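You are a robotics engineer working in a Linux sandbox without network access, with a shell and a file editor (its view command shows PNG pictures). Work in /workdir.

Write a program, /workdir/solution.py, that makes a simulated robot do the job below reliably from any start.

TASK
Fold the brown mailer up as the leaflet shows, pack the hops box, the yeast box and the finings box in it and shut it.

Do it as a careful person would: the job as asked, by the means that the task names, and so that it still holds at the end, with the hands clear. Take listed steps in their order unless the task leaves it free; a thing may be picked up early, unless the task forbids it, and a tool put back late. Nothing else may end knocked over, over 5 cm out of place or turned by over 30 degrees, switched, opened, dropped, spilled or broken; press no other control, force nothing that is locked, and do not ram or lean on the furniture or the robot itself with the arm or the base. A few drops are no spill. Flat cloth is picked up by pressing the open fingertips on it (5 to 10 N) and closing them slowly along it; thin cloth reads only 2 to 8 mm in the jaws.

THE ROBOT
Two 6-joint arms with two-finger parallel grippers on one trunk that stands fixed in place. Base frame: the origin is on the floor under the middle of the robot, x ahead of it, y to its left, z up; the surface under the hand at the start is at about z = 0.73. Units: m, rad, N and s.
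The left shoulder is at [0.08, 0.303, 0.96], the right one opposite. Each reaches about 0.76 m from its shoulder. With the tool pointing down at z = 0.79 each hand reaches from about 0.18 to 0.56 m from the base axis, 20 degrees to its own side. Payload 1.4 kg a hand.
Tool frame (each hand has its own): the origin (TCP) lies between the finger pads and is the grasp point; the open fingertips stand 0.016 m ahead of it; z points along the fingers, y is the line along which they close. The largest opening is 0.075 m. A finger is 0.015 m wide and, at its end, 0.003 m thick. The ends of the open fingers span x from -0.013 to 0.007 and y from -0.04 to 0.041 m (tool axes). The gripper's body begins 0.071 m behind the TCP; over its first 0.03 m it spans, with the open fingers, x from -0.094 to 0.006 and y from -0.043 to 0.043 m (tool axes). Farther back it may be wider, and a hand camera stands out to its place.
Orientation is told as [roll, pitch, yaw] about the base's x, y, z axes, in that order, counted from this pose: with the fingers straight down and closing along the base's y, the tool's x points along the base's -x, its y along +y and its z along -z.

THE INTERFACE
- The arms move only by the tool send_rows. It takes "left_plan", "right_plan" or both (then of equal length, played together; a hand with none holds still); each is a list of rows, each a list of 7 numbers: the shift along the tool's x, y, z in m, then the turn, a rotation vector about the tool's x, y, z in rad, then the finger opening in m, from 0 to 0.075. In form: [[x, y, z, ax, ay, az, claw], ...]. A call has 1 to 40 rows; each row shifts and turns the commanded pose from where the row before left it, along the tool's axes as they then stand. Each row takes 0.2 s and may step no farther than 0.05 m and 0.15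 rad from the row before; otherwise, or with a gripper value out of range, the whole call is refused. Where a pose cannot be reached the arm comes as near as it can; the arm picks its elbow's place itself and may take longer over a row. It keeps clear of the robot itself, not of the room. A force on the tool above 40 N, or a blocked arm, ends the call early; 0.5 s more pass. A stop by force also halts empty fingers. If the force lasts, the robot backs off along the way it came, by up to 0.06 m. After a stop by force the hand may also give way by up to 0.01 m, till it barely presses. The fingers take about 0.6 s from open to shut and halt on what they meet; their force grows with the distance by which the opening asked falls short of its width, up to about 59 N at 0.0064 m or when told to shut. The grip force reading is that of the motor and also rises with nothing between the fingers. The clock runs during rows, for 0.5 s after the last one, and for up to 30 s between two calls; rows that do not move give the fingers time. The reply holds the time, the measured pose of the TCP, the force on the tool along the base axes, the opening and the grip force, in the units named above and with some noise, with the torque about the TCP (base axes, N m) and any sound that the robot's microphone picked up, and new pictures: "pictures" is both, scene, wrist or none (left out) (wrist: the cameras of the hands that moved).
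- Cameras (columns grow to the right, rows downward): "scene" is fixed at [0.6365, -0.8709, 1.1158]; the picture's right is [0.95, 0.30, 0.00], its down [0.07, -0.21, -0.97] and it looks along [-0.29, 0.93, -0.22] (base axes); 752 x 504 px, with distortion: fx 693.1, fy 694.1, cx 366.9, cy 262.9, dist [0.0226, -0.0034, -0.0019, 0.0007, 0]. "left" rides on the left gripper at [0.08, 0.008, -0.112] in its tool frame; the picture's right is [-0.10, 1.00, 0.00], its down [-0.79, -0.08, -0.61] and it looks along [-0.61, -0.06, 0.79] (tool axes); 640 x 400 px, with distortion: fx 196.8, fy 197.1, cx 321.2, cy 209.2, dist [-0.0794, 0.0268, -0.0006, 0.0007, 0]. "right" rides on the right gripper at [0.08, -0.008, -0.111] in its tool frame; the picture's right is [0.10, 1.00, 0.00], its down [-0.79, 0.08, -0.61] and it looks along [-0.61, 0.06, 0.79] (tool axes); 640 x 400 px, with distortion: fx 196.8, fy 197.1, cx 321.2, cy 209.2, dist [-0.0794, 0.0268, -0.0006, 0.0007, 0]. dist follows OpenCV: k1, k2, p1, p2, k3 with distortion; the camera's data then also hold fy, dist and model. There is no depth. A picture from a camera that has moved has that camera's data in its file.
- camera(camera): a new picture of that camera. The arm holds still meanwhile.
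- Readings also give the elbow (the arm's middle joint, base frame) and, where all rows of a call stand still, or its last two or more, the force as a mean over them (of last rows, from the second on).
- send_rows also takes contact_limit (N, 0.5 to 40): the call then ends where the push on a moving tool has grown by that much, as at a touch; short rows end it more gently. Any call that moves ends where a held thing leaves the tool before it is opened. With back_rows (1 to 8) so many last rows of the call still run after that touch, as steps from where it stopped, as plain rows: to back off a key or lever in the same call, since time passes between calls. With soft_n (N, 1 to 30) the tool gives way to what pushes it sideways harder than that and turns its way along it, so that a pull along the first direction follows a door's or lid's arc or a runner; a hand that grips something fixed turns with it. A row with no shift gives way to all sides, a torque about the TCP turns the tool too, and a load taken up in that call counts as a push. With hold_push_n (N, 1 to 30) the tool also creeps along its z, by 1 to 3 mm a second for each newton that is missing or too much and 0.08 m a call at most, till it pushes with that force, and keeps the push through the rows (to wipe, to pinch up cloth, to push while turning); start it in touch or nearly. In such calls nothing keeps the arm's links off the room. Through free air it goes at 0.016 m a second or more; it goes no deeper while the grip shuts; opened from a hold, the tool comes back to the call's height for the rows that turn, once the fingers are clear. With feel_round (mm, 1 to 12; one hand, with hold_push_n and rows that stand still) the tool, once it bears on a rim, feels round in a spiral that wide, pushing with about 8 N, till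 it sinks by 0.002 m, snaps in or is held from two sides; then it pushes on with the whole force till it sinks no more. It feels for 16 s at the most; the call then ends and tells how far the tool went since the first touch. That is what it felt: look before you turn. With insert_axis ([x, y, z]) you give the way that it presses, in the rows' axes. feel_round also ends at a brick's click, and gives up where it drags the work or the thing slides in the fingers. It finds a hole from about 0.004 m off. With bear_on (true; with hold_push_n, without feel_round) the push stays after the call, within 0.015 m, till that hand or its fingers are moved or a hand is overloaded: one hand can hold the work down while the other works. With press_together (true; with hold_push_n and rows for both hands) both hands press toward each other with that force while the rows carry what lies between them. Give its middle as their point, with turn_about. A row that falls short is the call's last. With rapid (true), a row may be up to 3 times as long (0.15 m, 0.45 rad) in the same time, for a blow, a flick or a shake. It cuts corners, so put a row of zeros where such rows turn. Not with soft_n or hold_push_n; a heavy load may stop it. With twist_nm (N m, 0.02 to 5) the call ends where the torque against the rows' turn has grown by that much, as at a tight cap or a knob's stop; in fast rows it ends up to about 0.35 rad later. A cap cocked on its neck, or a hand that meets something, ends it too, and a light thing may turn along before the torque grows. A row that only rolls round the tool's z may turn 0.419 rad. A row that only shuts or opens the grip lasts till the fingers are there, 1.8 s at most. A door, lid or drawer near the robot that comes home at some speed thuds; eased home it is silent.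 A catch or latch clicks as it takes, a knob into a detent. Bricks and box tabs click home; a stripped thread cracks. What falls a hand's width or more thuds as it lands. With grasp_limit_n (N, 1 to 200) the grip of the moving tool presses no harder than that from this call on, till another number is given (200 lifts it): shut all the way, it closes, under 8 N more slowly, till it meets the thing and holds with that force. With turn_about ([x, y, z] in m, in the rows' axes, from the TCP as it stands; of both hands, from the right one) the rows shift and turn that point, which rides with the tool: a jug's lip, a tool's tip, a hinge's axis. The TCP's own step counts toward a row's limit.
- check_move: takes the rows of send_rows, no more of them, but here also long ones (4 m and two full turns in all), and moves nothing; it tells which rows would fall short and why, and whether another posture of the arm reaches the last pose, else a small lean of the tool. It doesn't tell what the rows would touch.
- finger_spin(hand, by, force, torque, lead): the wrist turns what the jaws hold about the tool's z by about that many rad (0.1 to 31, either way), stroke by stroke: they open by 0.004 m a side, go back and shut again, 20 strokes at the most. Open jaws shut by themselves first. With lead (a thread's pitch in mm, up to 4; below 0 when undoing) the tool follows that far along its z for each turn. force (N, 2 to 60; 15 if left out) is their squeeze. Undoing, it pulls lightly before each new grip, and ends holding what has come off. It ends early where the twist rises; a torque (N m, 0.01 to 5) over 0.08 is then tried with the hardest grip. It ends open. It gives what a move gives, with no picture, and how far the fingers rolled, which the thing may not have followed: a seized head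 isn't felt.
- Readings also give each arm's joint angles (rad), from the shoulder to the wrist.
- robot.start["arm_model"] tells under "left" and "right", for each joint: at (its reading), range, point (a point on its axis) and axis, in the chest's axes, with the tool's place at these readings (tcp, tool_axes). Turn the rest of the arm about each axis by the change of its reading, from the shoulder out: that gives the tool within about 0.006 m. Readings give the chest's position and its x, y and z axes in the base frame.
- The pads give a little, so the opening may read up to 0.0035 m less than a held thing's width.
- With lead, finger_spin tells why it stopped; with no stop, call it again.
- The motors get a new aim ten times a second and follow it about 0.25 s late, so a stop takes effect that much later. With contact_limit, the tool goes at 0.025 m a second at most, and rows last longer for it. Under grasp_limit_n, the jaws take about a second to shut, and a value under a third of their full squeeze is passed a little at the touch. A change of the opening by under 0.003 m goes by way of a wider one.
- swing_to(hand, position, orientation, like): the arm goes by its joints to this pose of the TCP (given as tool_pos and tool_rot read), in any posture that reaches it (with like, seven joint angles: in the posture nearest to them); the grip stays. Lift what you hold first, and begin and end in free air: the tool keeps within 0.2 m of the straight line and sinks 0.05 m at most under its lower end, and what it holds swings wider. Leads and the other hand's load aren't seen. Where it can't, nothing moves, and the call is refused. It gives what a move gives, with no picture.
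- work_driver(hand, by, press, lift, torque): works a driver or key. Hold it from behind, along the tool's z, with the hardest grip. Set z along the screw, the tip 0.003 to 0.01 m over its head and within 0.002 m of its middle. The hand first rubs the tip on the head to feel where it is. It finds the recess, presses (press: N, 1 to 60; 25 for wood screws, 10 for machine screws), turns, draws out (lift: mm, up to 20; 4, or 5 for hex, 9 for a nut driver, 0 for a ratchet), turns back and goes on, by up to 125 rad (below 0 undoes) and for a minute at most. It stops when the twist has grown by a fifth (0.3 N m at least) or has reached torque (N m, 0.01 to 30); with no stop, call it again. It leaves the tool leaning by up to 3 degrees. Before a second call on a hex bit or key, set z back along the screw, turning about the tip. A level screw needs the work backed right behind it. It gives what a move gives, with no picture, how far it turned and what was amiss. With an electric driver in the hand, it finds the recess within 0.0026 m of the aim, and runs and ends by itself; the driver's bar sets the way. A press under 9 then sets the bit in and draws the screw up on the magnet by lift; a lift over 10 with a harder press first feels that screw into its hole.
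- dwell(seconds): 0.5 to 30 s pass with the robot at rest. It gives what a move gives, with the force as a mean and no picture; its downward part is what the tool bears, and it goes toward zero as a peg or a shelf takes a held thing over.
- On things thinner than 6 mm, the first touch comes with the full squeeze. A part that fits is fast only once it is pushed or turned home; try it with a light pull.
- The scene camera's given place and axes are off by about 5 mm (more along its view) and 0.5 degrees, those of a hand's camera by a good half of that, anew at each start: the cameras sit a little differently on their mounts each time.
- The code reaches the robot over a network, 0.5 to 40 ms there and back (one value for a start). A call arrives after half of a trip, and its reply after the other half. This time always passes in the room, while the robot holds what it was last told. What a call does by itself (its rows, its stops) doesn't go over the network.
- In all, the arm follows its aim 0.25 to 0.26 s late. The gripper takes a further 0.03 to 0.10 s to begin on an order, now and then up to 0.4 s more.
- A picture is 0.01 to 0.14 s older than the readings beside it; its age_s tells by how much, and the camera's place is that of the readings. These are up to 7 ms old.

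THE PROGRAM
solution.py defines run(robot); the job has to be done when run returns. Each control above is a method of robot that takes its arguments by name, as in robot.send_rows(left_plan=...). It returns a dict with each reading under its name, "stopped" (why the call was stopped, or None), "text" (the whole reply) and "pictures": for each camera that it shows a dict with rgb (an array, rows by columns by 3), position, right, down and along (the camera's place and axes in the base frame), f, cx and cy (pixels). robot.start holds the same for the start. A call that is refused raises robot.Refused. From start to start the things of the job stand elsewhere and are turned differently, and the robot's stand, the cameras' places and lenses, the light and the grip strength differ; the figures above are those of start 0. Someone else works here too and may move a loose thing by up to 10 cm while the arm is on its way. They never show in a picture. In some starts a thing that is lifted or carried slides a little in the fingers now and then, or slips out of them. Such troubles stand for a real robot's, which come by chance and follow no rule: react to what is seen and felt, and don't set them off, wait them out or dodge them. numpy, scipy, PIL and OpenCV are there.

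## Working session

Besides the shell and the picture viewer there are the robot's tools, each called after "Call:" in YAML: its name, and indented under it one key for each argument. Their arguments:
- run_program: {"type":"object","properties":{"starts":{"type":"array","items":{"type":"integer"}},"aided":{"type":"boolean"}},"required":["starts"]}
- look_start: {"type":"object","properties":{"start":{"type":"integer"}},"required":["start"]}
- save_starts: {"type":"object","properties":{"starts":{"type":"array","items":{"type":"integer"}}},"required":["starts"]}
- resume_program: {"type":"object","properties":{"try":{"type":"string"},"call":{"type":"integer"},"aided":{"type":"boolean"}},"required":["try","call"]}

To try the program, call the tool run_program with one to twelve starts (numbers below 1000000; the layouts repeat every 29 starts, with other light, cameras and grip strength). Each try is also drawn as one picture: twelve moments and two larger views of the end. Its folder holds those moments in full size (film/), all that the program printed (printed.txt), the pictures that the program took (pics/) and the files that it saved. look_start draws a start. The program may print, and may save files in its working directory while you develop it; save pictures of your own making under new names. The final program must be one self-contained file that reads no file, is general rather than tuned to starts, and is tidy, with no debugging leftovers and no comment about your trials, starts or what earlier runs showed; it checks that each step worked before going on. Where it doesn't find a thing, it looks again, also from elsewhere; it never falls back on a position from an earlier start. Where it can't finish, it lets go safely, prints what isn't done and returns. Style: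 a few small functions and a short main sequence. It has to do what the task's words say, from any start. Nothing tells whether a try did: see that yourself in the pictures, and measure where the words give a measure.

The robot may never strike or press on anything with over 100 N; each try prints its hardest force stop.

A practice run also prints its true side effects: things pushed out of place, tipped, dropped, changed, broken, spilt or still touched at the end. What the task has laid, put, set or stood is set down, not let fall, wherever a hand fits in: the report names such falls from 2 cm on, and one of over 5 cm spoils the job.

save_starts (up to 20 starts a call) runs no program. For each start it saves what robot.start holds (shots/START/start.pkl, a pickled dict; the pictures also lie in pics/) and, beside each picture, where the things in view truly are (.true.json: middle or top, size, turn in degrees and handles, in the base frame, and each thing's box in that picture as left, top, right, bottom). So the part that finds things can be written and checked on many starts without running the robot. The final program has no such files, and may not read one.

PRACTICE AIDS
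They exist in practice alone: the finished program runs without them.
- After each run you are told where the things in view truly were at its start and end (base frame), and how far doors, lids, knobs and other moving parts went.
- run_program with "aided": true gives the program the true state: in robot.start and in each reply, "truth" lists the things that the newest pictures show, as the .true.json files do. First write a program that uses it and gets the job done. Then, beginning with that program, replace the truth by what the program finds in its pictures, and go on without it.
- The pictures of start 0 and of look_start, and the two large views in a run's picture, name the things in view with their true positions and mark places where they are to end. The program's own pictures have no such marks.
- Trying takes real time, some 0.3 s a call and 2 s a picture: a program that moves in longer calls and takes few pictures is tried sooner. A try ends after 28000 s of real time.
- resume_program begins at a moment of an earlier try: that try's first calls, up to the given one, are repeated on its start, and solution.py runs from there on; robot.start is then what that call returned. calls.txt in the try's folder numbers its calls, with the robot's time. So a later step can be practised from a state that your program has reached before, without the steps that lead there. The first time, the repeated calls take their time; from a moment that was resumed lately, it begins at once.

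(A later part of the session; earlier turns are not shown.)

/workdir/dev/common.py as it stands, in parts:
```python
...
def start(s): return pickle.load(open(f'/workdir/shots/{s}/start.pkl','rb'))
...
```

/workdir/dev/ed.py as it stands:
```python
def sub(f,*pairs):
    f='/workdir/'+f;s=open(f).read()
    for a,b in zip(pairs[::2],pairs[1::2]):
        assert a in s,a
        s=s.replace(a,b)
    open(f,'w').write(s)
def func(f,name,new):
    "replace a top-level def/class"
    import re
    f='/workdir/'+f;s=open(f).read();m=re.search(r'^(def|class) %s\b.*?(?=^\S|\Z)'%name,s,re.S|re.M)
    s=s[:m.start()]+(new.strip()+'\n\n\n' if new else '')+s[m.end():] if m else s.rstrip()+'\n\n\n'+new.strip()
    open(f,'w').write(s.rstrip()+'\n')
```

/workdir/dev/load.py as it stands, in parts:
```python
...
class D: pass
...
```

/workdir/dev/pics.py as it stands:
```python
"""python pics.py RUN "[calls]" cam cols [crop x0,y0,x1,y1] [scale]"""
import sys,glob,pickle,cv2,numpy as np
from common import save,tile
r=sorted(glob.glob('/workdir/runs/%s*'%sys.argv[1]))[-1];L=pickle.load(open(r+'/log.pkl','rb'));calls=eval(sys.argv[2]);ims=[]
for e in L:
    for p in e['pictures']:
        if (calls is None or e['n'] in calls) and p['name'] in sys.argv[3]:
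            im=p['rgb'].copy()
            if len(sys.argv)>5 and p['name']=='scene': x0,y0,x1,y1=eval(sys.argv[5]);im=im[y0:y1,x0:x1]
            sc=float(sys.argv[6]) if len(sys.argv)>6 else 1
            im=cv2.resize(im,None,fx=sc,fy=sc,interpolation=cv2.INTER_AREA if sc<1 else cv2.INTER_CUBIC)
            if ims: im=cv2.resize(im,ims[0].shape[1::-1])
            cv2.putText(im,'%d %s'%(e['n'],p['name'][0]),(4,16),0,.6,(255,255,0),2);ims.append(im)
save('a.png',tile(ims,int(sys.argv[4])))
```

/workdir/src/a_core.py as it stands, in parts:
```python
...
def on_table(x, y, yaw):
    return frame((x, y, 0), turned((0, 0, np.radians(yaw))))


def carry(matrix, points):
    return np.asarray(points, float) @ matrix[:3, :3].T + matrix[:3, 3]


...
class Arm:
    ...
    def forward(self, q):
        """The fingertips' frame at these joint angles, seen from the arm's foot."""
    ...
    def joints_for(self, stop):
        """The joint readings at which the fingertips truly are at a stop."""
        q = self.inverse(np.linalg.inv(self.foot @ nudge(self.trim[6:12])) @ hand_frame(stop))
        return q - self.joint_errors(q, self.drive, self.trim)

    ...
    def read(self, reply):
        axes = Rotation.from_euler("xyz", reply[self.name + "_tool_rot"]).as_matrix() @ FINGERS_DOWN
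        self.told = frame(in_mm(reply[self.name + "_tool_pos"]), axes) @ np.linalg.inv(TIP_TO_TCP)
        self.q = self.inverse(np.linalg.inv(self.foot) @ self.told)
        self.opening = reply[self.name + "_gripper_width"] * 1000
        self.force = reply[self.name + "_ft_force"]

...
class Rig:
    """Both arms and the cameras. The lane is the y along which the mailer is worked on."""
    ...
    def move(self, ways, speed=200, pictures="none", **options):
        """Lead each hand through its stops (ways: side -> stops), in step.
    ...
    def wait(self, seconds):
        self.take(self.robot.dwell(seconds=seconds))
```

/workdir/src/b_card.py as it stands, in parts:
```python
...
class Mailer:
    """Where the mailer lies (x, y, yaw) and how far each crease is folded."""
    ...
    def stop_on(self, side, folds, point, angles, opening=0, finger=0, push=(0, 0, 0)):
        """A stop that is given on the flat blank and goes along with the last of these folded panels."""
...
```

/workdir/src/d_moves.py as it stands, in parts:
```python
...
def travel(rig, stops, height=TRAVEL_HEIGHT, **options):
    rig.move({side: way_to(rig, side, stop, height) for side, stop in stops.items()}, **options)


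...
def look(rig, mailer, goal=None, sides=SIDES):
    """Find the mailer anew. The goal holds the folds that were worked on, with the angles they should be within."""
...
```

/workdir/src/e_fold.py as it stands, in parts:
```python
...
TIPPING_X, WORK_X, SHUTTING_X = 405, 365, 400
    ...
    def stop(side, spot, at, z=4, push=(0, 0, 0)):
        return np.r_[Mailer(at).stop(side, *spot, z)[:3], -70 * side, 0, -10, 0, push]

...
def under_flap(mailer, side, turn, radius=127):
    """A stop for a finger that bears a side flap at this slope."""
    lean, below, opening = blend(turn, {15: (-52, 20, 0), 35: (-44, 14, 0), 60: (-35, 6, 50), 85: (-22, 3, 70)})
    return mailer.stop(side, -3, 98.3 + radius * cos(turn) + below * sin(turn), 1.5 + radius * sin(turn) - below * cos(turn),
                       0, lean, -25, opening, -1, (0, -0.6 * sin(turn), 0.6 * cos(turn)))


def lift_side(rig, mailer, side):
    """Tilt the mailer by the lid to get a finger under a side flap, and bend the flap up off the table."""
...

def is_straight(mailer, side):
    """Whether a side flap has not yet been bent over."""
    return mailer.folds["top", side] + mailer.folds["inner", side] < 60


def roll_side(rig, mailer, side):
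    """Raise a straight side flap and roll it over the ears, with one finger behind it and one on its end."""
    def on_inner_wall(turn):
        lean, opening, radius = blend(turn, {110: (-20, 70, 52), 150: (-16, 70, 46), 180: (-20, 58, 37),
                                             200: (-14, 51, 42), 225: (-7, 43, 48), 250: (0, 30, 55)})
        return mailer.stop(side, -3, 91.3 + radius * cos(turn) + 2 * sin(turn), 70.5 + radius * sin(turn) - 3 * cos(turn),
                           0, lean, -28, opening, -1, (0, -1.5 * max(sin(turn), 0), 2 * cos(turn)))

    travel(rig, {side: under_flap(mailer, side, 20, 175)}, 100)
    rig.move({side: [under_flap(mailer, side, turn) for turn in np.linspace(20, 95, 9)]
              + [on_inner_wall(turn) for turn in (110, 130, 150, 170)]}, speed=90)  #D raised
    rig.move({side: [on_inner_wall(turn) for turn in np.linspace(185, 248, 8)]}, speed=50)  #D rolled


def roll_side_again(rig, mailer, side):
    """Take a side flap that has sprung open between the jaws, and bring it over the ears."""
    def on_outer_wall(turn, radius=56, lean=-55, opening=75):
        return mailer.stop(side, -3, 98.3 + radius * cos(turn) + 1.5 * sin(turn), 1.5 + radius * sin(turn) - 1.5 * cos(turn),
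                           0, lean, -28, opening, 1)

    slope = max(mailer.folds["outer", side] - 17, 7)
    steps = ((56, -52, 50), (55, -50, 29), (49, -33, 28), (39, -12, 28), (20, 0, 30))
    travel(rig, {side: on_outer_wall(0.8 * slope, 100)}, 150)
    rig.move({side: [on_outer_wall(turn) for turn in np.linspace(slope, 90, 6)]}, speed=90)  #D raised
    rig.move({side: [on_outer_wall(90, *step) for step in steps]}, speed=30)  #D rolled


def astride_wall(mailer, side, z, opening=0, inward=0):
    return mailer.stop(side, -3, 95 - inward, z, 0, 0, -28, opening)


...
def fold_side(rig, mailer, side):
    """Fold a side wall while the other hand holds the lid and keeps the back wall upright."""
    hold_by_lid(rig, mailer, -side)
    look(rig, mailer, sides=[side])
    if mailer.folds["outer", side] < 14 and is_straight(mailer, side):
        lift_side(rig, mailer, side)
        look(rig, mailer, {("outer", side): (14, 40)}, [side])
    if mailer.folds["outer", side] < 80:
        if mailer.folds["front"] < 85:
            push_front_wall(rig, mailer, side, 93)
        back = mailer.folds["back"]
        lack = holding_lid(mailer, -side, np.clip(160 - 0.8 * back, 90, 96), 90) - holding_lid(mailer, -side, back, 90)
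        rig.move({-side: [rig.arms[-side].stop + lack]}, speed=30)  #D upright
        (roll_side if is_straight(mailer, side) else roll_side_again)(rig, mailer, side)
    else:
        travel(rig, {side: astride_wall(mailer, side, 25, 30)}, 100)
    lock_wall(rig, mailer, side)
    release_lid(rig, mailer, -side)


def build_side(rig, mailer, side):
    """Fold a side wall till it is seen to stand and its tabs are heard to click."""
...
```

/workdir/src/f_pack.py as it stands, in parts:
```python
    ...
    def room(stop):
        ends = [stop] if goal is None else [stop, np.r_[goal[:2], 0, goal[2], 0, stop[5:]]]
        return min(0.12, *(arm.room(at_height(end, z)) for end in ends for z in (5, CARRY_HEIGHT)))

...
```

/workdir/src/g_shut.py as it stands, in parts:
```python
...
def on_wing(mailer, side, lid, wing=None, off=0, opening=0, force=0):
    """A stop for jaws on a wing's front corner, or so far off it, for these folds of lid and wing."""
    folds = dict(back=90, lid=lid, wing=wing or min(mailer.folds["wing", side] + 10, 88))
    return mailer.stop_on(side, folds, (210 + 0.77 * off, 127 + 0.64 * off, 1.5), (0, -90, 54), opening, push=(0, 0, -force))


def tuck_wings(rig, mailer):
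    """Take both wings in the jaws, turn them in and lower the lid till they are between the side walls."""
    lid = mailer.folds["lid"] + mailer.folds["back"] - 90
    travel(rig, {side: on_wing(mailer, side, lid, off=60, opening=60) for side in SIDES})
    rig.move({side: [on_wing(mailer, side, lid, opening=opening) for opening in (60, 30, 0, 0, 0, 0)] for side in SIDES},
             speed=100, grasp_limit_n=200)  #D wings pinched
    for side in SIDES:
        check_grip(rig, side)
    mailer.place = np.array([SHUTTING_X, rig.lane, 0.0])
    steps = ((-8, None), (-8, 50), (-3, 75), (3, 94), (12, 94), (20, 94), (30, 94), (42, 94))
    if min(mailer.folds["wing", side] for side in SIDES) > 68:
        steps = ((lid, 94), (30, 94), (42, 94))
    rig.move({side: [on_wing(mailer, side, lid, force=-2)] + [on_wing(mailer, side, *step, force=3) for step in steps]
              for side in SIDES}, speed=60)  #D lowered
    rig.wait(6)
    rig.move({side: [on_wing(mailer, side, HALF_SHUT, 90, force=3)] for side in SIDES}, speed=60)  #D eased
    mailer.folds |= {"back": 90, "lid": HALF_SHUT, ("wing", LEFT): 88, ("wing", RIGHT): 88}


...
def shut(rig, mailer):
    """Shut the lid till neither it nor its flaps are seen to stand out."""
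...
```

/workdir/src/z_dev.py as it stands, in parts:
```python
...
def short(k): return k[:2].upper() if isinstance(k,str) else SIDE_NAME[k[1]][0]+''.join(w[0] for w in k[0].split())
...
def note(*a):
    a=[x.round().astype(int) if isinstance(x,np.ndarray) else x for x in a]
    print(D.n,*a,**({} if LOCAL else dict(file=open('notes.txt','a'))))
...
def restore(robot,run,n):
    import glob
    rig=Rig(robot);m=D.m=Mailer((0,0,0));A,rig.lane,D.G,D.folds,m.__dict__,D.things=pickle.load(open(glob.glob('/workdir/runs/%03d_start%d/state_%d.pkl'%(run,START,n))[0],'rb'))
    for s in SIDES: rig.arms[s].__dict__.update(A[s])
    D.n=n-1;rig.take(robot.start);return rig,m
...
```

```bash
cd /workdir && W=200 ./nt 077_start51
```

```text
122 stood l e[ 2 -2 -1] w0 F4 g41 m [1 2 0] FR=89 BA=92 LI=-10 lo=28
125 raised [-4 80 69] w62 [ 0 -1 5] FR=89.0 BA=91.5 lfe=92.2 lbe=90.1 lo=90.3 lt=66.5 li=19.6
126 185 [-4 78 60] w56 [-1 1 6] FR=89.0 BA=91.4 lfe=92.2 lbe=90.1 lo=89.7 lt=71.5 li=27.2
127 194 [-3 76 56] w53 [-3 4 3] FR=89.0 BA=91.2 lfe=92.2 lbe=90.1 lo=89.6 lt=72.0 li=35.7
128 203 [-2 76 50] w50 [-4 3 4] FR=89.0 BA=91.2 lfe=92.2 lbe=90.1 lo=89.5 lt=72.4 li=45.3
129 212 [-3 78 43] w45 [0 3 5] FR=89.0 BA=91.1 lfe=92.2 lbe=90.1 lo=89.5 lt=76.5 li=52.8
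130 221 [-2 78 38] w44 [-2 3 4] FR=89.0 BA=91.1 lfe=92.2 lbe=90.1 lo=90.2 lt=82.0 li=52.0
131 230 [-1 80 31] w40 [-3 4 4] FR=89.0 BA=91.1 lfe=92.1 lbe=90.0 lo=89.6 lt=91.6 li=51.3
132 239 [-1 82 26] w36 [-3 2 3] FR=89.0 BA=91.1 lfe=92.1 lbe=90.0 lo=90.0 lt=98.3 li=52.0
133 248 [-1 84 21] w31 [-3 2 3] FR=89.0 BA=91.1 lfe=92.1 lbe=89.9 lo=90.1 lt=98.4 li=59.1
```

```bash
cd /workdir/dev && cat load.py; sed -n '/def guard/,/^def \|^class /p' sim.py | head -20; grep -l "other arm" ../runs/*/notes.txt; grep -h "other arm" ../runs/07[0-5]*/notes.txt | cut -c1-200 | head; grep -A3 -B3 "^22[23] \|^23[1-6] " ../runs/076_start52/calls.txt | head -30
```

```text
import glob,pickle,time,sys,os
os.environ.setdefault('OMP_NUM_THREADS','1');os.environ.setdefault('OPENBLAS_NUM_THREADS','1')
for _f in sorted(glob.glob('/workdir/src/[a-y]_*.py')): exec(compile(open(_f).read(),_f,'exec'))
np.set_printoptions(precision=2,suppress=True,linewidth=220)
from common import truth,start,save,tile
def true_place(T):
    m=T['brown mailer']; return np.array([m['centre'][0]*1000,m['centre'][1]*1000,(m['yaw']+90+180)%360-180])
class FA: pass
class D: pass
class RIG: arms={1:FA(),-1:FA()}
class Frozen(Picture):
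    def camera(s): return s.mount
    @property
    def hand_mask(s): return MASKS[s.name]
class _R: start=start(0)
MASKS={p.arm.name:p.hand_mask for p in Rig(_R).pictures() if p.arm}
def thaw(d):
    p=Frozen.__new__(Frozen);p.__dict__.update(d,arm={'left':RIG.arms[1],'right':RIG.arms[-1]}.get(d['name']));return p
def surveyed(s):
    tr,pl,P=pickle.load(open('/workdir/cache/cal2_%d.pkl'%s,'rb'));return Mailer(pl),[thaw(p) for p in P]
def runlog(r): return pickle.load(open(sorted(glob.glob('/workdir/runs/%s'%r))[-1]+'/log.pkl','rb'))
def guard(F):
    P={s:carry(F[s],GB*(1,s,1)) for s in SIDES};o={}
    for s in SIDES: dx=P[s][:,0]-150;dz=P[s][:,2]-133;o['beam'+'LR'[s<0]]=np.where((dx>0)&(dz>0),np.hypot(dx,dz),np.maximum(dx,dz)).min()
    o['arms']=np.linalg.norm(P[1][:,None]-P[-1],axis=-1).min()-15
    return o
class Fake:
../runs/051_start21/notes.txt
../runs/061_start12/notes.txt
../runs/061_start4/notes.txt
../runs/067_start2/notes.txt
../runs/074_start12/notes.txt
../runs/076_start52/notes.txt
205   # right hand out of reach, row 19 (row 19: the arm would meet the other arm; short by 0.024 m and 0.017 rad)
206   # right hand out of reach, row 1 (row 1: the arm would meet the other arm; short by 0.008 m and 0.017 rad)
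207   # right hand out of reach, row 1 (row 1: the arm would meet the other arm; short by 0.015 m and 0.017 rad)
208   # right hand out of reach, row 1 (row 1: the arm would meet the other arm; short by 0.021 m and 0.017 rad)
217   # right hand out of reach, row 21 (row 21: the arm would meet the other arm; short by 0.014 m and 0.017 rad) / the right forearm leant on something, up to 4 N
218   # right hand out of reach, row 1 (row 1: the arm would meet the other arm; short by 0.008 m and 0.017 rad)
219   # right hand out of reach, row 1 (row 1: the arm would meet the other arm; short by 0.017 m and 0.017 rad) / the right forearm leant on something, up to 5 N
219 699.5 s send_rows
220 702.8 s send_rows
221 706.1 s send_rows
222 709.3 s send_rows
223 714.1 s send_rows
224 716.5 s send_rows
225 718.8 s send_rows
226 721.5 s send_rows
--
228 723.0 s swing_to
229 732.0 s send_rows
230 735.3 s send_rows
231 739.1 s send_rows
232 739.9 s send_rows
233 740.7 s send_rows
234 741.7 s send_rows
235 742.5 s send_rows
236 745.0 s send_rows
237 751.6 s dwell
238 752.9 s send_rows
239 756.3 s send_rows
```

```bash
cd /workdir/dev && cat > t36.py <<'E'
# read-frame clearance between the hands in tuck_wings, for the trims of earlier runs
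from load import *
np.set_printoptions(precision=0)
for r in sorted(glob.glob('/workdir/runs/07[3-6]_*')):
    st=sorted(glob.glob(r+'/state_*.pkl'),key=lambda f:int(f.split('_')[-1][:-4]))
    if 'lowered' not in open(r+'/notes.txt').read(): continue
    A,lane,*_=pickle.load(open(st[-1],'rb'));rig=Rig(type('R',(),{'start':start(0)}));m=Mailer((400,lane,0));P={}
    for s in SIDES:
        a=rig.arms[s];a.__dict__.update(A[s]);a.drive=np.zeros(6)
    out=[]
    for lid in (3,42):
        for s in SIDES:
            a=rig.arms[s];q=a.joints_for(on_wing(m,s,lid,94));P[s]=carry(a.foot@a.forward(q),[(0,0,0),(-40,0,-100),(-44,0,-182),(100,0,-135)])
        out.append((P[1]-P[-1])[:,1])
    print(r[-11:],'%4.0f'%lane,*out,'HIT' if 'other arm' in open(r+'/notes.txt').read().split('wings pinched',1)[1] else '')
E
python t36.py; python pics.py 076_start52 "[222,236,238]" scene 3 "(150,0,650,480)" 1
```

```text
073_start11    0 [158. 157. 152. 135.] [158. 156. 150. 130.] 
/073_start7    0 [164. 159. 151. 137.] [163. 158. 150. 134.] 
/073_start8    0 [167. 160. 152. 146.] [168. 162. 154. 146.] 
/073_start9    0 [162. 154. 146. 141.] [163. 156. 147. 140.] 
074_start10    0 [156. 161. 159. 128.] [155. 160. 157. 123.] 
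074_start14  -30 [148. 152. 152. 133.] [153. 156. 153. 128.] 
/074_start7   40 [166. 160. 151. 138.] [163. 158. 150. 134.] 
075_start12    0 [171. 166. 157. 142.] [168. 164. 157. 142.] 
075_start15    0 [163. 156. 149. 142.] [162. 156. 148. 139.] 
075_start16    0 [162. 161. 155. 134.] [161. 161. 155. 131.] 
075_start18    0 [169. 166. 159. 142.] [167. 164. 158. 141.] 
075_start19  -40 [149. 150. 147. 127.] [155. 156. 149. 122.] 
076_start29   80 [167. 165. 158. 135.] [161. 161. 155. 129.] 
076_start49    0 [182. 169. 159. 164.] [172. 162. 155. 164.] 
076_start50    0 [158. 150. 143. 145.] [161. 153. 144. 142.] 
076_start52    0 [151. 146. 139. 129.] [155. 150. 141. 124.] HIT
076_start53    0 [168. 167. 162. 145.] [164. 164. 159. 143.] 
```

```bash
cd /workdir/dev && cat ed.py | head -20; python - <<'E'
from ed import *
sub('g_shut.py','(0, -90, 54), opening, push','(-90, -94, -36), opening, push')
sub('e_fold.py','''{110: (-20, 70, 52), 150: (-16, 70, 46), 180: (-20, 58, 37),
                                             200: (-14, 51, 42), 225: (-7, 43, 48), 250: (0, 30, 55)}''','''{110: (-20, 70, 50), 150: (-20, 62, 36), 180: (-25, 42, 23),
                                             200: (-20, 35, 25), 225: (-10, 34, 32), 250: (0, 30, 55)}''')
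E
python t36.py | tail -4
cat > t37.py <<'E'
from load import *
rig=Rig(type('R',(),{'start':start(0)}))
for lane in (-40,0,80):
    m=Mailer((400,lane,0))
    for ang in ((0,-90,54),(-90,-94,-36)):
        def ow(side,lid,wing,off=0,x=400):
            m.place[0]=x
            return m.stop_on(side,dict(back=90,lid=lid,wing=wing),(210+.77*off,127+.64*off,1.5),ang)
        print(lane,ang,np.array([min(rig.arms[s].room(ow(s,*st)) for s in SIDES) for st in ((-12,10,60,365),(-12,10,0,365),(-8,10),(-8,50),(-3,75),(3,94),(20,94),(42,94),(33,88,38),(30,50,52))]))
E
python t37.py
cat > x30.py <<'E'
def allf(tag,side=1):
    a=D.rig.arms[side];M=np.linalg.inv(on_table(*D.place))
    note('   ',tag,(M@a.tip)[:3,3],'w%.0f'%a.opening,np.array(a.force),' '.join('%s=%.1f%s'%(short(k),D.folds[k],'' if k in D.seen else '?') for k in ('front','back',('front ear',side),('back ear',side),('outer',side),('top',side),('inner',side))))
def trial(robot):
    rig,mailer=restore(robot,76,136);side=1
    st=lambda v,z,lean=0,push=(0,0,0):mailer.stop(side,-3,v,z,0,lean,-28,0,0,push)
    travel(rig,{side:st(50,75,20)},150,pictures='scene');allf('start')
    for p in ((85,78,20),(110,78,15),(135,60,10),(165,45,0),(195,35,0),(215,20,0),(222,5,0,(0,0,-3))):
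        rig.move({side:[st(*p)]},speed=60,pictures='scene');allf(str(p))
    rig.wait(6)
    rig.move({side:[st(240,50),st(260,100)]},speed=60,pictures='scene');allf('free')
    look(rig,mailer,{("outer", side): (5, 50), ("top", side): (5, 50), ("inner", side): (5, 50)},[side])
E
cd .. && ./mk x30
```

```text
def sub(f,*pairs):
    f='/workdir/'+f;s=open(f).read()
    for a,b in zip(pairs[::2],pairs[1::2]):
        assert a in s,a
        s=s.replace(a,b)
    open(f,'w').write(s)
def func(f,name,new):
    "replace a top-level def/class"
    import re
    f='/workdir/'+f;s=open(f).read();m=re.search(r'^(def|class) %s\b.*?(?=^\S|\Z)'%name,s,re.S|re.M)
    s=s[:m.start()]+(new.strip()+'\n\n\n' if new else '')+s[m.end():] if m else s.rstrip()+'\n\n\n'+new.strip()
    open(f,'w').write(s.rstrip()+'\n')
076_start49    0 [182. 169. 159. 164.] [172. 162. 155. 164.] 
076_start50    0 [158. 150. 143. 145.] [161. 153. 144. 142.] 
076_start52    0 [151. 146. 139. 129.] [155. 150. 141. 124.] HIT
076_start53    0 [168. 167. 162. 145.] [164. 164. 159. 143.] 
-40 (0, -90, 54) [ 0.2205  0.4712  0.5029  0.9475  0.8004  0.601   0.3421  0.1186 -0.0859  0.1343]
-40 (-90, -94, -36) [ 0.1185  0.3687  0.3943  0.9314  0.8094  0.5986  0.3402  0.0174 -0.0842  0.1565]
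0 (0, -90, 54) [ 0.2957  0.535   0.5612  1.0178  0.8004  0.601   0.3421  0.2924 -0.0859  0.2056]
0 (-90, -94, -36) [ 0.1919  0.4359  0.4552  0.9936  0.8094  0.5986  0.3402  0.1865 -0.0842  0.2176]
80 (0, -90, 54) [ 0.1398  0.3951  0.4317  0.8477  0.8004  0.601   0.3421 -0.0676 -0.0859  0.0944]
80 (-90, -94, -36) [ 0.0379  0.2945  0.3201  0.8385  0.8094  0.5986  0.3402 -0.1664 -0.0842  0.1275]Traceback (most recent call last):
  File "<stdin>", line 2, in <module>
  File "/workdir/dev/ed.py", line 2, in sub
    f='/workdir/'+f;s=open(f).read()
                      ~~~~^^^
FileNotFoundError: [Errno 2] No such file or directory: '/workdir/g_shut.py'
```

Call:
resume_program:
  try: "076_start51"
  call: 136
  aided: true

```text
start 51: the program ran to its end; ended at 495 s after 11 calls; force stops 0; side effects: refill box lid is still touched; picture: runs/078_start51/film.png
truly, at the start (base frame, m): brown mailer middle [0.355, -0.037, 0.731], turned -65.0 degrees; hops box middle [0.389, 0.232, 0.738], turned -90.0 degrees; brown mailer inside top [0.358, -0.035, 0.733], turned -65.0 degrees; yeast box middle [0.677, -0.275, 0.738], turned 59.0 degrees; finings box middle [0.557, -0.277, 0.738], turned 79.0 degrees; brown mailer left outer wall middle [0.298, 0.084, 0.731], turned to 0.0 degrees (shut 90.0, open 0.0); brown mailer right front ear middle [0.321, -0.188, 0.731], turned to -0.0 degrees (shut 90.0, open 0.0); brown mailer left wall top middle [0.282, 0.118, 0.731], turned to 0.0 degrees (shut 90.0, open 0.0); brown mailer left inner wall middle [0.266, 0.152, 0.731], turned to 0.0 degrees (shut 90.0, open 0.0); brown mailer left back ear middle [0.388, 0.114, 0.731], turned to 0.0 degrees (shut 90.0, open 0.0); brown mailer right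 wall top middle [0.427, -0.191, 0.731], turned to 0.0 degrees (shut 90.0, open 0.0); brown mailer right outer wall middle [0.411, -0.157, 0.731], turned to 0.0 degrees (shut 90.0, open 0.0); brown mailer right inner wall middle [0.443, -0.225, 0.731], turned to 0.0 degrees (shut 90.0, open 0.0); brown mailer left front ear middle [0.217, 0.034, 0.731], turned to -0.0 degrees (shut 90.0, open 0.0); brown mailer front wall middle [0.268, -0.078, 0.731], turned to 0.0 degrees (shut 90.0, open 0.0); brown mailer back wall middle [0.442, 0.004, 0.731], turned to -0.0 degrees (shut 90.0, open 0.0)
truly, at the end (base frame, m): brown mailer middle [0.36, 0.007, 0.732], turned -90.0 degrees; hops box middle [0.633, 0.241, 0.738], turned -7.0 degrees; brown mailer inside top [0.364, 0.007, 0.734], turned -90.0 degrees; yeast box middle [0.654, -0.257, 0.738], turned 8.0 degrees; brown mailer right lid wing middle [0.43, -0.106, 0.86], turned to 0.0 degrees (shut 90.0, open 0.0); brown mailer lid middle [0.429, 0.006, 0.861], turned to -6.1 degrees (shut 90.0, open 0.0); brown mailer tuck flap middle [0.439, 0.006, 0.951], turned to 1.2 degrees (shut 90.0, open 0.0); brown mailer right back ear middle [0.395, -0.088, 0.765], turned to 89.2 degrees (shut 90.0, open 0.0); brown mailer back wall middle [0.422, 0.007, 0.767], turned to 89.5 degrees (shut 90.0, open 0.0); brown mailer right front ear middle [0.326, -0.087, 0.765], turned to 92.6 degrees (shut 90.0, open 0.0); brown mailer left inner wall middle [0.359, 0.207, 0.768], turned to 16.8 degrees (shut 90.0, open 0.0); brown mailer left lid wing middle [0.429, 0.119, 0.862], turned to -1.7 degrees (shut 90.0, open 0.0); brown mailer right outer wall middle [0.361, -0.126, 0.732], turned to 0.6 degrees (shut 90.0, open 0.0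); brown mailer front wall middle [0.298, 0.007, 0.767], turned to 88.6 degrees (shut 90.0, open 0.0); brown mailer left front ear middle [0.325, 0.102, 0.767], turned to 89.4 degrees (shut 90.0, open 0.0); brown mailer right wall top middle [0.361, -0.164, 0.732], turned to 0.1 degrees (shut 90.0, open 0.0)
truly, parts that move: brown mailer left outer wall turns from 90 (shut) to 0 (open) degrees: 0 at the start, -2.1 to 90.3 on the way, 8.4 at the end; brown mailer right front ear turns from 90 (shut) to 0 (open) degrees: -0 at the start, -0 to 92.7 on the way, 92.6 at the end; brown mailer left wall top turns from 90 (shut) to 0 (open) degrees: 0 at the start, 0 to 73.1 on the way, 13.1 at the end; brown mailer left inner wall turns from 90 (shut) to 0 (open) degrees: 0 at the start, 0 to 112.5 on the way, 16.8 at the end; brown mailer left back ear turns from 90 (shut) to 0 (open) degrees: 0 at the start, 0 to 90.1 on the way, 89.5 at the end; brown mailer right wall top turns from 90 (shut) to 0 (open) degrees: 0 at the start, 0 to 0.1 on the way, 0.1 at the end; brown mailer right outer wall turns from 90 (shut) to 0 (open) degrees: 0 at the start, 0 to 0.7 on the way, 0.6 at the end; brown mailer right inner wall turns from 90 (shut) to 0 (open) degrees: 0 at the start, 0 to 0.3 on the way, 0.3 at the end
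```

```bash
cd /workdir/dev && python - <<'E'
from ed import *
sub('src/g_shut.py','(0, -90, 54), opening, push','(-90, -94, -36), opening, push','[SHUTTING_X, rig.lane, 0.0]','[SHUTTING_X, rig.lane / 3, 0.0]')
sub('src/e_fold.py','''{110: (-20, 70, 52), 150: (-16, 70, 46), 180: (-20, 58, 37),
                                             200: (-14, 51, 42), 225: (-7, 43, 48), 250: (0, 30, 55)}''','''{110: (-20, 70, 48), 150: (-20, 62, 36), 180: (-25, 42, 23),
                                             200: (-20, 35, 25), 225: (-10, 34, 32), 250: (0, 30, 55)}''',
'''[under_flap(mailer, side, turn) for turn in np.linspace(20, 95, 9)]''','''[under_flap(mailer, side, *step) for step in np.linspace((20, 127), (95, 116), 9)]''',
'''    if mailer.folds["outer", side] < 14 and is_straight(mailer, side):
        lift_side(rig, mailer, side)
        look(rig, mailer, {("outer", side): (14, 40)}, [side])
    if mailer.folds["outer", side] < 80:
''','''    if mailer.folds["outer", side] < 80:
        if mailer.folds["top", side] + mailer.folds["inner", side] > 45:
            unroll_side(rig, mailer, side)
        elif mailer.folds["outer", side] < 14:
            lift_side(rig, mailer, side)
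            look(rig, mailer, {("outer", side): (14, 40)}, [side])
''','(roll_side if is_straight(mailer, side) else roll_side_again)(rig, mailer, side)','roll_side(rig, mailer, side)')
func('src/e_fold.py','roll_side_again','')
func('src/e_fold.py','is_straight','''
def unroll_side(rig, mailer, side):
    """Stroke a side flap that has sprung open flat again."""
    steps = ((50, 75, 20), (110, 78, 15), (135, 60, 10), (165, 45, 0), (195, 35, 0), (215, 20, 0), (222, 4, 0))
    stops = [mailer.stop(side, -3, v, z, 0, lean, -28) for v, z, lean in steps]
    travel(rig, {side: stops[0]}, 150)
    rig.move({side: stops[1:]}, speed=60)  #D unrolled
    rig.wait(10)
    rig.move({side: [mailer.stop(side, -3, 245, 60, 0, 0, -28)]}, speed=60)
    mailer.folds |= {("outer", side): 8, ("top", side): 13, ("inner", side): 17}
''')
E
python t36.py | tail -4
cat > x30.py <<'E'
def trial(robot):
    global hold_by_lid
    rig,m=restore(robot,76,136);h=hold_by_lid
    def once(*a):
        global hold_by_lid
        hold_by_lid=h
    hold_by_lid=once
    for side in SIDES: build_side(rig,m,side)
    shut(rig,m)
E
cd .. && ./mk x30
```

```text
076_start49    0 [181. 183. 183. 170.] [172. 176. 178. 170.] 
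076_start50    0 [159. 165. 167. 152.] [161. 167. 169. 149.] 
076_start52    0 [151. 161. 163. 136.] [156. 165. 165. 131.] HIT
076_start53    0 [168. 181. 186. 152.] [164. 178. 184. 150.] 
```

Call:
resume_program:
  try: "076_start51"
  call: 136
  aided: true

```text
start 51: the program ran to its end; ended at 681 s after 64 calls; force stops 2, the hardest at 46 N; side effects: none; picture: runs/079_start51/film.png
truly, at the start (base frame, m): brown mailer middle [0.355, -0.037, 0.731], turned -65.0 degrees; hops box middle [0.389, 0.232, 0.738], turned -90.0 degrees; brown mailer inside top [0.358, -0.035, 0.733], turned -65.0 degrees; yeast box middle [0.677, -0.275, 0.738], turned 59.0 degrees; finings box middle [0.557, -0.277, 0.738], turned 79.0 degrees; brown mailer left outer wall middle [0.298, 0.084, 0.731], turned to 0.0 degrees (shut 90.0, open 0.0); brown mailer right front ear middle [0.321, -0.188, 0.731], turned to -0.0 degrees (shut 90.0, open 0.0); brown mailer left wall top middle [0.282, 0.118, 0.731], turned to 0.0 degrees (shut 90.0, open 0.0); brown mailer left inner wall middle [0.266, 0.152, 0.731], turned to 0.0 degrees (shut 90.0, open 0.0); brown mailer left back ear middle [0.388, 0.114, 0.731], turned to 0.0 degrees (shut 90.0, open 0.0); brown mailer right wall top middle [0.427, -0.191, 0.731], turned to 0.0 degrees (shut 90.0, open 0.0); brown mailer right outer wall middle [0.411, -0.157, 0.731], turned to 0.0 degrees (shut 90.0, open 0.0); brown mailer right inner wall middle [0.443, -0.225, 0.731], turned to 0.0 degrees (shut 90.0, open 0.0); brown mailer left front ear middle [0.217, 0.034, 0.731], turned to -0.0 degrees (shut 90.0, open 0.0); brown mailer front wall middle [0.268, -0.078, 0.731], turned to 0.0 degrees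 (shut 90.0, open 0.0); brown mailer back wall middle [0.442, 0.004, 0.731], turned to -0.0 degrees (shut 90.0, open 0.0)
truly, at the end (base frame, m): brown mailer middle [0.364, 0.004, 0.731], turned -92.0 degrees; hops box middle [0.633, 0.241, 0.738], turned -7.0 degrees; brown mailer inside top [0.368, 0.004, 0.733], turned -92.0 degrees; yeast box middle [0.654, -0.257, 0.738], turned 8.0 degrees; finings box middle [0.557, -0.277, 0.738], turned 79.0 degrees; brown mailer left inner wall middle [0.37, 0.181, 0.782], turned to 33.0 degrees (shut 90.0, open 0.0); brown mailer right front ear middle [0.325, -0.089, 0.766], turned to 92.4 degrees (shut 90.0, open 0.0); brown mailer left front ear middle [0.332, 0.1, 0.766], turned to 90.4 degrees (shut 90.0, open 0.0); brown mailer right lid wing middle [0.46, -0.112, 0.855], turned to 0.0 degrees (shut 90.0, open 0.0); brown mailer left wall top middle [0.369, 0.172, 0.747], turned to 35.8 degrees (shut 90.0, open 0.0); brown mailer right inner wall middle [0.357, -0.204, 0.732], turned to 0.2 degrees (shut 90.0, open 0.0); brown mailer right wall top middle [0.358, -0.167, 0.732], turned to 0.1 degrees (shut 90.0, open 0.0); brown mailer left lid wing middle [0.468, 0.113, 0.854], turned to -1.6 degrees (shut 90.0, open 0.0); brown mailer right outer wall middle [0.359, -0.129, 0.732], turned to 0.1 degrees (shut 90.0, open 0.0); brown mailer left outer wall middle [0.368, 0.136, 0.738], turned to 10.5 degrees (shut 90.0, open 0.0); brown mailer right back ear middle [0.403, -0.093, 0.77], turned to 88.9 degrees (shut 90.0, open 0.0)
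truly, parts that move: brown mailer left outer wall turns from 90 (shut) to 0 (open) degrees: 0 at the start, -2.1 to 50.1 on the way, 10.5 at the end; brown mailer right front ear turns from 90 (shut) to 0 (open) degrees: -0 at the start, -0 to 92.6 on the way, 92.4 at the end; brown mailer left wall top turns from 90 (shut) to 0 (open) degrees: 0 at the start, 0 to 101 on the way, 35.8 at the end; brown mailer left inner wall turns from 90 (shut) to 0 (open) degrees: 0 at the start, -7 to 86.1 on the way, 33 at the end; brown mailer left back ear turns from 90 (shut) to 0 (open) degrees: 0 at the start, 0 to 101.6 on the way, 90.2 at the end; brown mailer right wall top turns from 90 (shut) to 0 (open) degrees: 0 at the start, 0 to 0.1 on the way, 0.1 at the end; brown mailer right outer wall turns from 90 (shut) to 0 (open) degrees: 0 at the start, 0 to 0.7 on the way, 0.1 at the end; brown mailer right inner wall turns from 90 (shut) to 0 (open) degrees: 0 at the start, 0 to 0.3 on the way, 0.2 at the end
Traceback (most recent call last):
  File "solution.py", line 1676, in trial
    for side in SIDES: build_side(rig,m,side)
                       ~~~~~~~~~~^^^^^^^^^^^^
  File "solution.py", line 1186, in build_side
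    raise Trouble("a side wall does not lock")
<run_path>.Trouble: a side wall does not lock
```

```bash
cd /workdir && W=170 ./nt 079_start51; cat runs/079_start51/printed.txt
```

```text
137 look t472 0.73 [362 1 -1] err [-1 -2 -1] BA 86(-3) LI -0(+5) FR 89
139 unrolled l e[-1 -2 0] w0 F9 g37 m [0 1 1] tilt 1 BA=89 LI=-6
142 upright m [0 1 1] tilt 1 FR=89 BA=92 LI=-8 lo=8 lt=13 li=16
144 raised l e[-3 6 -1] w49 F33 g0 m [0 0 1] FR=89 BA=92 LI=-8 lo=30 lt=85 li=40
145 # stopped in row 3 (left hand): the force on the tool passed its limit at 46 N 
145 interrupted fold_side
150 look t512 0.78 [364 -5 -3] BA 75 LI -5 FR 88 lo 23 lt -4 li 85
153 lid held m [0 1 0] FR=88 BA=90 LI=-6 lt=52 li=30
154 look t527 0.71 [365 0 -1] err [-1 -1 -1] BA 89 LI -3(+3) FR 88
156 unrolled l e[-2 -2 0] w0 F8 g34 m [1 1 1] BA=91 LI=-7 lt=4 li=-4
159 upright m [1 1 1] BA=91 LI=-7 lo=8 lt=18 li=13
161 raised l e[-5 6 -1] w48 F29 g0 m [1 1 1] FR=88 BA=92 LI=-8 lo=25 li=36
162 # stopped in row 3 (left hand): the force on the tool passed its limit at 45 N 
162 interrupted fold_side
167 look t566 0.77 [366 -3 -2] BA 75 LI -5 FR 87 lo 21 lt 46 li 27
170 lid held m [-2 0 0] FR=88 BA=90 LI=-6 lt=50 li=27
172 look t581 0.71 [363 1 -1] BA 89 LI -4 FR 88
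174 unrolled l e[-2 -2 0] w0 F6 g37 m [-1 -1 0] BA=90 LI=-7 lt=6 li=-7
177 upright m [-1 -1 0] BA=90 LI=-7 lo=8 lt=22 li=9
179 raised l e[-4 7 -4] w49 F5 g0 m [-1 -1 0] FR=88 BA=90 LI=-7 lo=23 lt=76 li=60
180 rolled l e[ 0 -1 0] w30 F5 g0 m [-1 -1 0] FR=88 BA=90 LI=-7 lo=10 li=81
181 squeezed r e[-3 0 -3] w2 F11 g54 m [-2 0 0] FR=88 BA=90 LI=-7 lo=10 lt=41 li=29
181 interrupted fold_side
184 look t624 0.80 [361 -3 -2] err [1 0 0] BA 75 LI -5 FR 87 lo 8(-3) lt 54(+13) li 18(-11)
187 lid held m [2 1 0] FR=88 BA=91 LI=-7 li=29
188 look t637 0.76 [368 0 -1] err [ 1 -1 0] BA 90 LI -5 FR 88
190 unrolled l e[-2 -1 1] w0 F4 g41 m [-1 1 0] BA=92 LI=-8 lt=4 li=-3
193 upright m [-1 1 0] BA=92 LI=-8 lo=8 lt=18 li=14
195 raised l e[-4 6 -4] w49 F4 g1 m [-2 1 0] FR=88 BA=92 LI=-8 lo=22 lt=71 li=66
196 rolled l e[0 0 0] w31 F5 g0 m [-2 1 0] FR=88 BA=92 LI=-8 lo=10
197 squeezed r e[-2 0 -3] w2 F9 g53 m [-3 1 0] FR=88 BA=92 LI=-8 lo=10 lt=36 li=33
197 interrupted fold_side
200 look t680 0.79 [365 -3 -2] err [ 0 -2 0] BA 76 LI -6 FR 87 lo 8(-3) lt 48(+12) li 23(-10)
Traceback (most recent call last):
  File "solution.py", line 1676, in trial
    for side in SIDES: build_side(rig,m,side)
                       ~~~~~~~~~~^^^^^^^^^^^^
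  File "solution.py", line 1186, in build_side
    raise Trouble("a side wall does not lock")
<run_path>.Trouble: a side wall does not lock
```

```bash
cd /workdir/dev && python - <<'E'
from ed import *
sub('src/e_fold.py','110: (-20, 70, 48), 150: (-20, 62, 36)','110: (-20, 70, 39), 150: (-20, 60, 33)','(95, 116), 9)','(95, 110), 9)')
func('src/e_fold.py','unroll_side','''
def unroll_side(rig, mailer, side):
    """Stroke a side flap that has sprung open flat again, and bend it up at its root."""
    def stops(*steps):
        return [mailer.stop(side, -3, v, z, 0, lean, -25) for v, z, lean in steps]

    stroke = stops((50, 75, 20), (110, 78, 15), (135, 60, 10), (165, 45, 0), (195, 35, 0), (215, 20, 0), (222, 4, 0))
    travel(rig, {side: stroke[0]}, 150)
    rig.move({side: stroke[1:]}, speed=60)  #D unrolled
    rig.wait(10)
    rig.move({side: stops((245, 55, -15), (262, 22, -52), (200, 20, -55), (165, 32, -55), (135, 48, -50), (101, 56, -45))},
             speed=70)  #D rooted
    rig.wait(5)
    rig.move({side: stops((150, 45, -50), (230, 40, -52))}, speed=100)  #D left
    mailer.folds |= {("outer", side): 48, ("top", side): 15, ("inner", side): 15}
''')
E
cd .. && ./mk x30
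```

```text
(no output)
```

Call:
resume_program:
  try: "076_start51"
  call: 136
  aided: true

```text
start 51: the program ran to its end; ended at 711 s after 72 calls; force stops 4, the hardest at 52 N; side effects: none; picture: runs/080_start51/film.png
truly, at the start (base frame, m): brown mailer middle [0.355, -0.037, 0.731], turned -65.0 degrees; hops box middle [0.389, 0.232, 0.738], turned -90.0 degrees; brown mailer inside top [0.358, -0.035, 0.733], turned -65.0 degrees; yeast box middle [0.677, -0.275, 0.738], turned 59.0 degrees; finings box middle [0.557, -0.277, 0.738], turned 79.0 degrees; brown mailer left outer wall middle [0.298, 0.084, 0.731], turned to 0.0 degrees (shut 90.0, open 0.0); brown mailer right front ear middle [0.321, -0.188, 0.731], turned to -0.0 degrees (shut 90.0, open 0.0); brown mailer left wall top middle [0.282, 0.118, 0.731], turned to 0.0 degrees (shut 90.0, open 0.0); brown mailer left inner wall middle [0.266, 0.152, 0.731], turned to 0.0 degrees (shut 90.0, open 0.0); brown mailer left back ear middle [0.388, 0.114, 0.731], turned to 0.0 degrees (shut 90.0, open 0.0); brown mailer right wall top middle [0.427, -0.191, 0.731], turned to 0.0 degrees (shut 90.0, open 0.0); brown mailer right outer wall middle [0.411, -0.157, 0.731], turned to 0.0 degrees (shut 90.0, open 0.0); brown mailer right inner wall middle [0.443, -0.225, 0.731], turned to 0.0 degrees (shut 90.0, open 0.0); brown mailer left front ear middle [0.217, 0.034, 0.731], turned to -0.0 degrees (shut 90.0, open 0.0); brown mailer front wall middle [0.268, -0.078, 0.731], turned to 0.0 degrees (shut 90.0, open 0.0); brown mailer back wall middle [0.442, 0.004, 0.731], turned to -0.0 degrees (shut 90.0, open 0.0)
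truly, at the end (base frame, m): brown mailer middle [0.37, -0.001, 0.731], turned -92.0 degrees; hops box middle [0.633, 0.241, 0.738], turned -7.0 degrees; brown mailer inside top [0.374, -0.002, 0.733], turned -92.0 degrees; yeast box middle [0.654, -0.257, 0.738], turned 8.0 degrees; finings box middle [0.557, -0.277, 0.738], turned 79.0 degrees; brown mailer left inner wall middle [0.374, 0.148, 0.805], turned to 9.0 degrees (shut 90.0, open 0.0); brown mailer left wall top middle [0.375, 0.157, 0.769], turned to 66.1 degrees (shut 90.0, open 0.0); brown mailer right front ear middle [0.332, -0.094, 0.765], turned to 92.3 degrees (shut 90.0, open 0.0); brown mailer left front ear middle [0.338, 0.097, 0.765], turned to 84.9 degrees (shut 90.0, open 0.0); brown mailer right lid wing middle [0.466, -0.117, 0.854], turned to 0.0 degrees (shut 90.0, open 0.0); brown mailer right inner wall middle [0.363, -0.209, 0.732], turned to 0.2 degrees (shut 90.0, open 0.0); brown mailer right wall top middle [0.364, -0.172, 0.732], turned to 0.1 degrees (shut 90.0, open 0.0); brown mailer left outer wall middle [0.374, 0.127, 0.748], turned to 29.2 degrees (shut 90.0, open 0.0); brown mailer right outer wall middle [0.365, -0.134, 0.732], turned to 0.1 degrees (shut 90.0, open 0.0); brown mailer right back ear middle [0.409, -0.098, 0.77], turned to 88.9 degrees (shut 90.0, open 0.0); brown mailer left lid wing middle [0.475, 0.108, 0.854], turned to -2.0 degrees (shut 90.0, open 0.0)
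truly, parts that move: brown mailer left outer wall turns from 90 (shut) to 0 (open) degrees: 0 at the start, -2.1 to 83.5 on the way, 29.2 at the end; brown mailer right front ear turns from 90 (shut) to 0 (open) degrees: -0 at the start, -0 to 92.6 on the way, 92.3 at the end; brown mailer left wall top turns from 90 (shut) to 0 (open) degrees: 0 at the start, 0 to 128.5 on the way, 66.1 at the end; brown mailer left inner wall turns from 90 (shut) to 0 (open) degrees: 0 at the start, -23.3 to 64.4 on the way, 9 at the end; brown mailer left back ear turns from 90 (shut) to 0 (open) degrees: 0 at the start, 0 to 89.5 on the way, 88.4 at the end; brown mailer right wall top turns from 90 (shut) to 0 (open) degrees: 0 at the start, 0 to 0.1 on the way, 0.1 at the end; brown mailer right outer wall turns from 90 (shut) to 0 (open) degrees: 0 at the start, 0 to 0.6 on the way, 0.1 at the end; brown mailer right inner wall turns from 90 (shut) to 0 (open) degrees: 0 at the start, 0 to 0.3 on the way, 0.2 at the end
Traceback (most recent call last):
  File "solution.py", line 1681, in trial
    for side in SIDES: build_side(rig,m,side)
                       ~~~~~~~~~~^^^^^^^^^^^^
  File "solution.py", line 1191, in build_side
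    raise Trouble("a side wall does not lock")
<run_path>.Trouble: a side wall does not lock
```

```bash
cd /workdir && W=170 ./nt 080_start51; cat runs/080_start51/printed.txt
```

```text
137 look t472 0.73 [362 1 -1] err [-1 -2 -1] BA 86(-3) LI -0(+5) FR 89
139 unrolled l e[-1 -2 0] w0 F8 g37 m [0 1 1] tilt 1 BA=89 LI=-6
141 rooted l e[ 1 2 -1] w0 F4 g37 m [ 9 -6 2] FR=88 BA=92 LI=-7 lo=84 lt=21 li=23
143 left l e[ 4 1 -2] w0 F4 g37 m [ 9 -5 2] FR=88 BA=92 LI=-7 lo=42 lt=21 li=23
144 upright m [ 9 -5 2] FR=88 BA=92 LI=-6 lo=42 lt=21 li=23
146 # stopped in row 19 (left hand): the force on the tool passed its limit at 44 N 
146 interrupted fold_side
151 look t521 0.76 [370 -5 -3] BA 74 LI -4 FR 87 lo 42 lt 6 li 74
154 lid held m [-1 -1 0] FR=88 BA=91 LI=-6 lt=65 li=8
155 look t536 0.74 [365 0 0] err [1 1 0] BA 88 LI -1(+5) FR 87
157 unrolled l e[-2 -1 0] w0 F8 g40 m [-1 -1 0] BA=91 LI=-7 lt=20 li=-21
159 rooted l e[ 4 -10 15] w0 F4 g40 m [ 5 -6 1] FR=88 BA=92 LI=-6 lo=76 li=13
161 left l e[ 3 2 -1] w0 F4 g40 m [ 4 -4 1] BA=92 LI=-6 lo=24 lt=61 li=9
162 upright m [ 4 -4 1] BA=92 LI=-6 lo=24 lt=61 li=9
164 raised l e[-5 7 -1] w48 F27 g0 m [ 4 -4 1] FR=89 LI=-6 lfe=84 lo=33 lt=117
165 # stopped in row 3 (left hand): the force on the tool passed its limit at 45 N 
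165 interrupted fold_side
170 look t586 0.75 [371 -7 -2] BA 75 LI -4 FR 89 lo 38 lt 9 li 62
173 lid held m [ 0 -1 0] FR=89 BA=91 LI=-6 lt=66 li=9
174 look t598 0.69 [364 0 -1] err [ 0 1 -1] BA 89 LI -3(+3) FR 89
176 unrolled l e[-3 -2 0] w0 F9 g40 m [ 0 -1 1] BA=91 LI=-7 lt=20 li=-21
178 rooted l e[ 5 -9 15] w0 F3 g41 m [ 5 -6 2] FR=89 BA=92 LI=-6 lo=71 li=15
180 left l e[ 2 2 -1] w0 F5 g41 m [ 4 -4 2] BA=92 LI=-7 lo=23 lt=60 li=9
181 upright m [ 4 -4 2] BA=92 LI=-7 lo=23 lt=60 li=9
183 raised l e[-5 6 0] w48 F31 g0 m [ 4 -3 2] FR=89 BA=92 LI=-6 lo=32 lt=121
184 # stopped in row 3 (left hand): the force on the tool passed its limit at 47 N 
184 interrupted fold_side
189 look t648 0.78 [369 -6 -2] BA 75 LI -5 FR 88 lo 28 lt 61 li 11
192 lid held m [-1 -1 0] FR=89 BA=90 LI=-6 lt=63 li=9
193 look t661 0.75 [364 -1 -1] err [0 1 0] BA 88 LI -2(+4) FR 88
195 unrolled l e[-2 -2 0] w0 F12 g36 m [ 0 -1 0] BA=91 LI=-7 lt=19 li=-20
197 rooted l e[ 6 -9 15] w0 F7 g36 m [ 7 -6 1] FR=89 BA=92 LI=-6 lo=72 li=12
199 left l e[3 2 0] w0 F4 g36 m [ 6 -2 1] BA=92 LI=-7 lo=23 lt=62 li=9
200 upright m [ 6 -2 1] BA=92 LI=-7 lo=23 lt=62 li=9
202 raised l e[-5 6 -2] w48 F29 g0 m [ 6 -2 1] FR=89 BA=92 LI=-6 lo=35 lt=124 li=-6
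203 # stopped in row 3 (left hand): the force on the tool passed its limit at 52 N 
203 interrupted fold_side
208 look t710 0.77 [371 -6 -2] BA 75 LI -5 FR 89 lo 29 lt 65 li 10
Traceback (most recent call last):
  File "solution.py", line 1681, in trial
    for side in SIDES: build_side(rig,m,side)
                       ~~~~~~~~~~^^^^^^^^^^^^
  File "solution.py", line 1191, in build_side
    raise Trouble("a side wall does not lock")
<run_path>.Trouble: a side wall does not lock
```

```bash
cd /workdir/dev && python - <<'E'
from ed import *
sub('src/e_fold.py','110: (-20, 70, 39), 150: (-20, 60, 33)','110: (-20, 70, 48), 150: (-20, 62, 36)',
'''[under_flap(mailer, side, *step) for step in np.linspace((20, 127), (95, 110), 9)]''','''[under_flap(mailer, side, turn) for turn in np.linspace(20, 95, 9)]''',
'''    if mailer.folds["outer", side] < 80:
        if mailer.folds["top", side] + mailer.folds["inner", side] > 45:
            unroll_side(rig, mailer, side)
        elif mailer.folds["outer", side] < 14:
            lift_side(rig, mailer, side)
            look(rig, mailer, {("outer", side): (14, 40)}, [side])
''','''    straight = mailer.folds["top", side] + mailer.folds["inner", side] < 25
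    if straight and mailer.folds["outer", side] < 14:
        lift_side(rig, mailer, side)
        look(rig, mailer, {("outer", side): (14, 40)}, [side])
    if mailer.folds["outer", side] < 80:
''','        roll_side(rig, mailer, side)','        (roll_side if straight else roll_side_again)(rig, mailer, side)',
'def astride_wall(','''def roll_side_again(rig, mailer, side):
    """Stroke a side flap that has sprung open flat; then raise it with one finger and roll it with the other."""
    def stops(*steps):
        return [mailer.stop(side, -3, v, z, 0, lean, -28, opening, 1) for v, z, lean, opening in steps]

    travel(rig, {side: stops((50, 75, 20, 0))[0]}, 150)
    rig.move({side: stops((110, 78, 15, 0), (165, 45, 0, 0), (195, 35, 0, 0), (215, 20, 0, 0), (222, 5, 0, 0))}, speed=60)  #D unrolled
    rig.wait(10)
    rig.move({side: stops((245, 55, -15, 0), (262, 20, -52, 0), (200, 15, -53, 0), (158, 16, -53, 0), (140, 36, -55, 10),
                          (118, 50, -55, 40), (100, 54, -55, 50))}, speed=70)  #D raised
    rig.move({side: stops((100, 55, -50, 40), (100, 55, -28, 35), (100, 45, -12, 32), (100, 20, 0, 30))}, speed=30)  #D rolled


def astride_wall(''')
func('src/e_fold.py','unroll_side','')
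E
cd .. && ./mk x30
```

```text
(no output)
```

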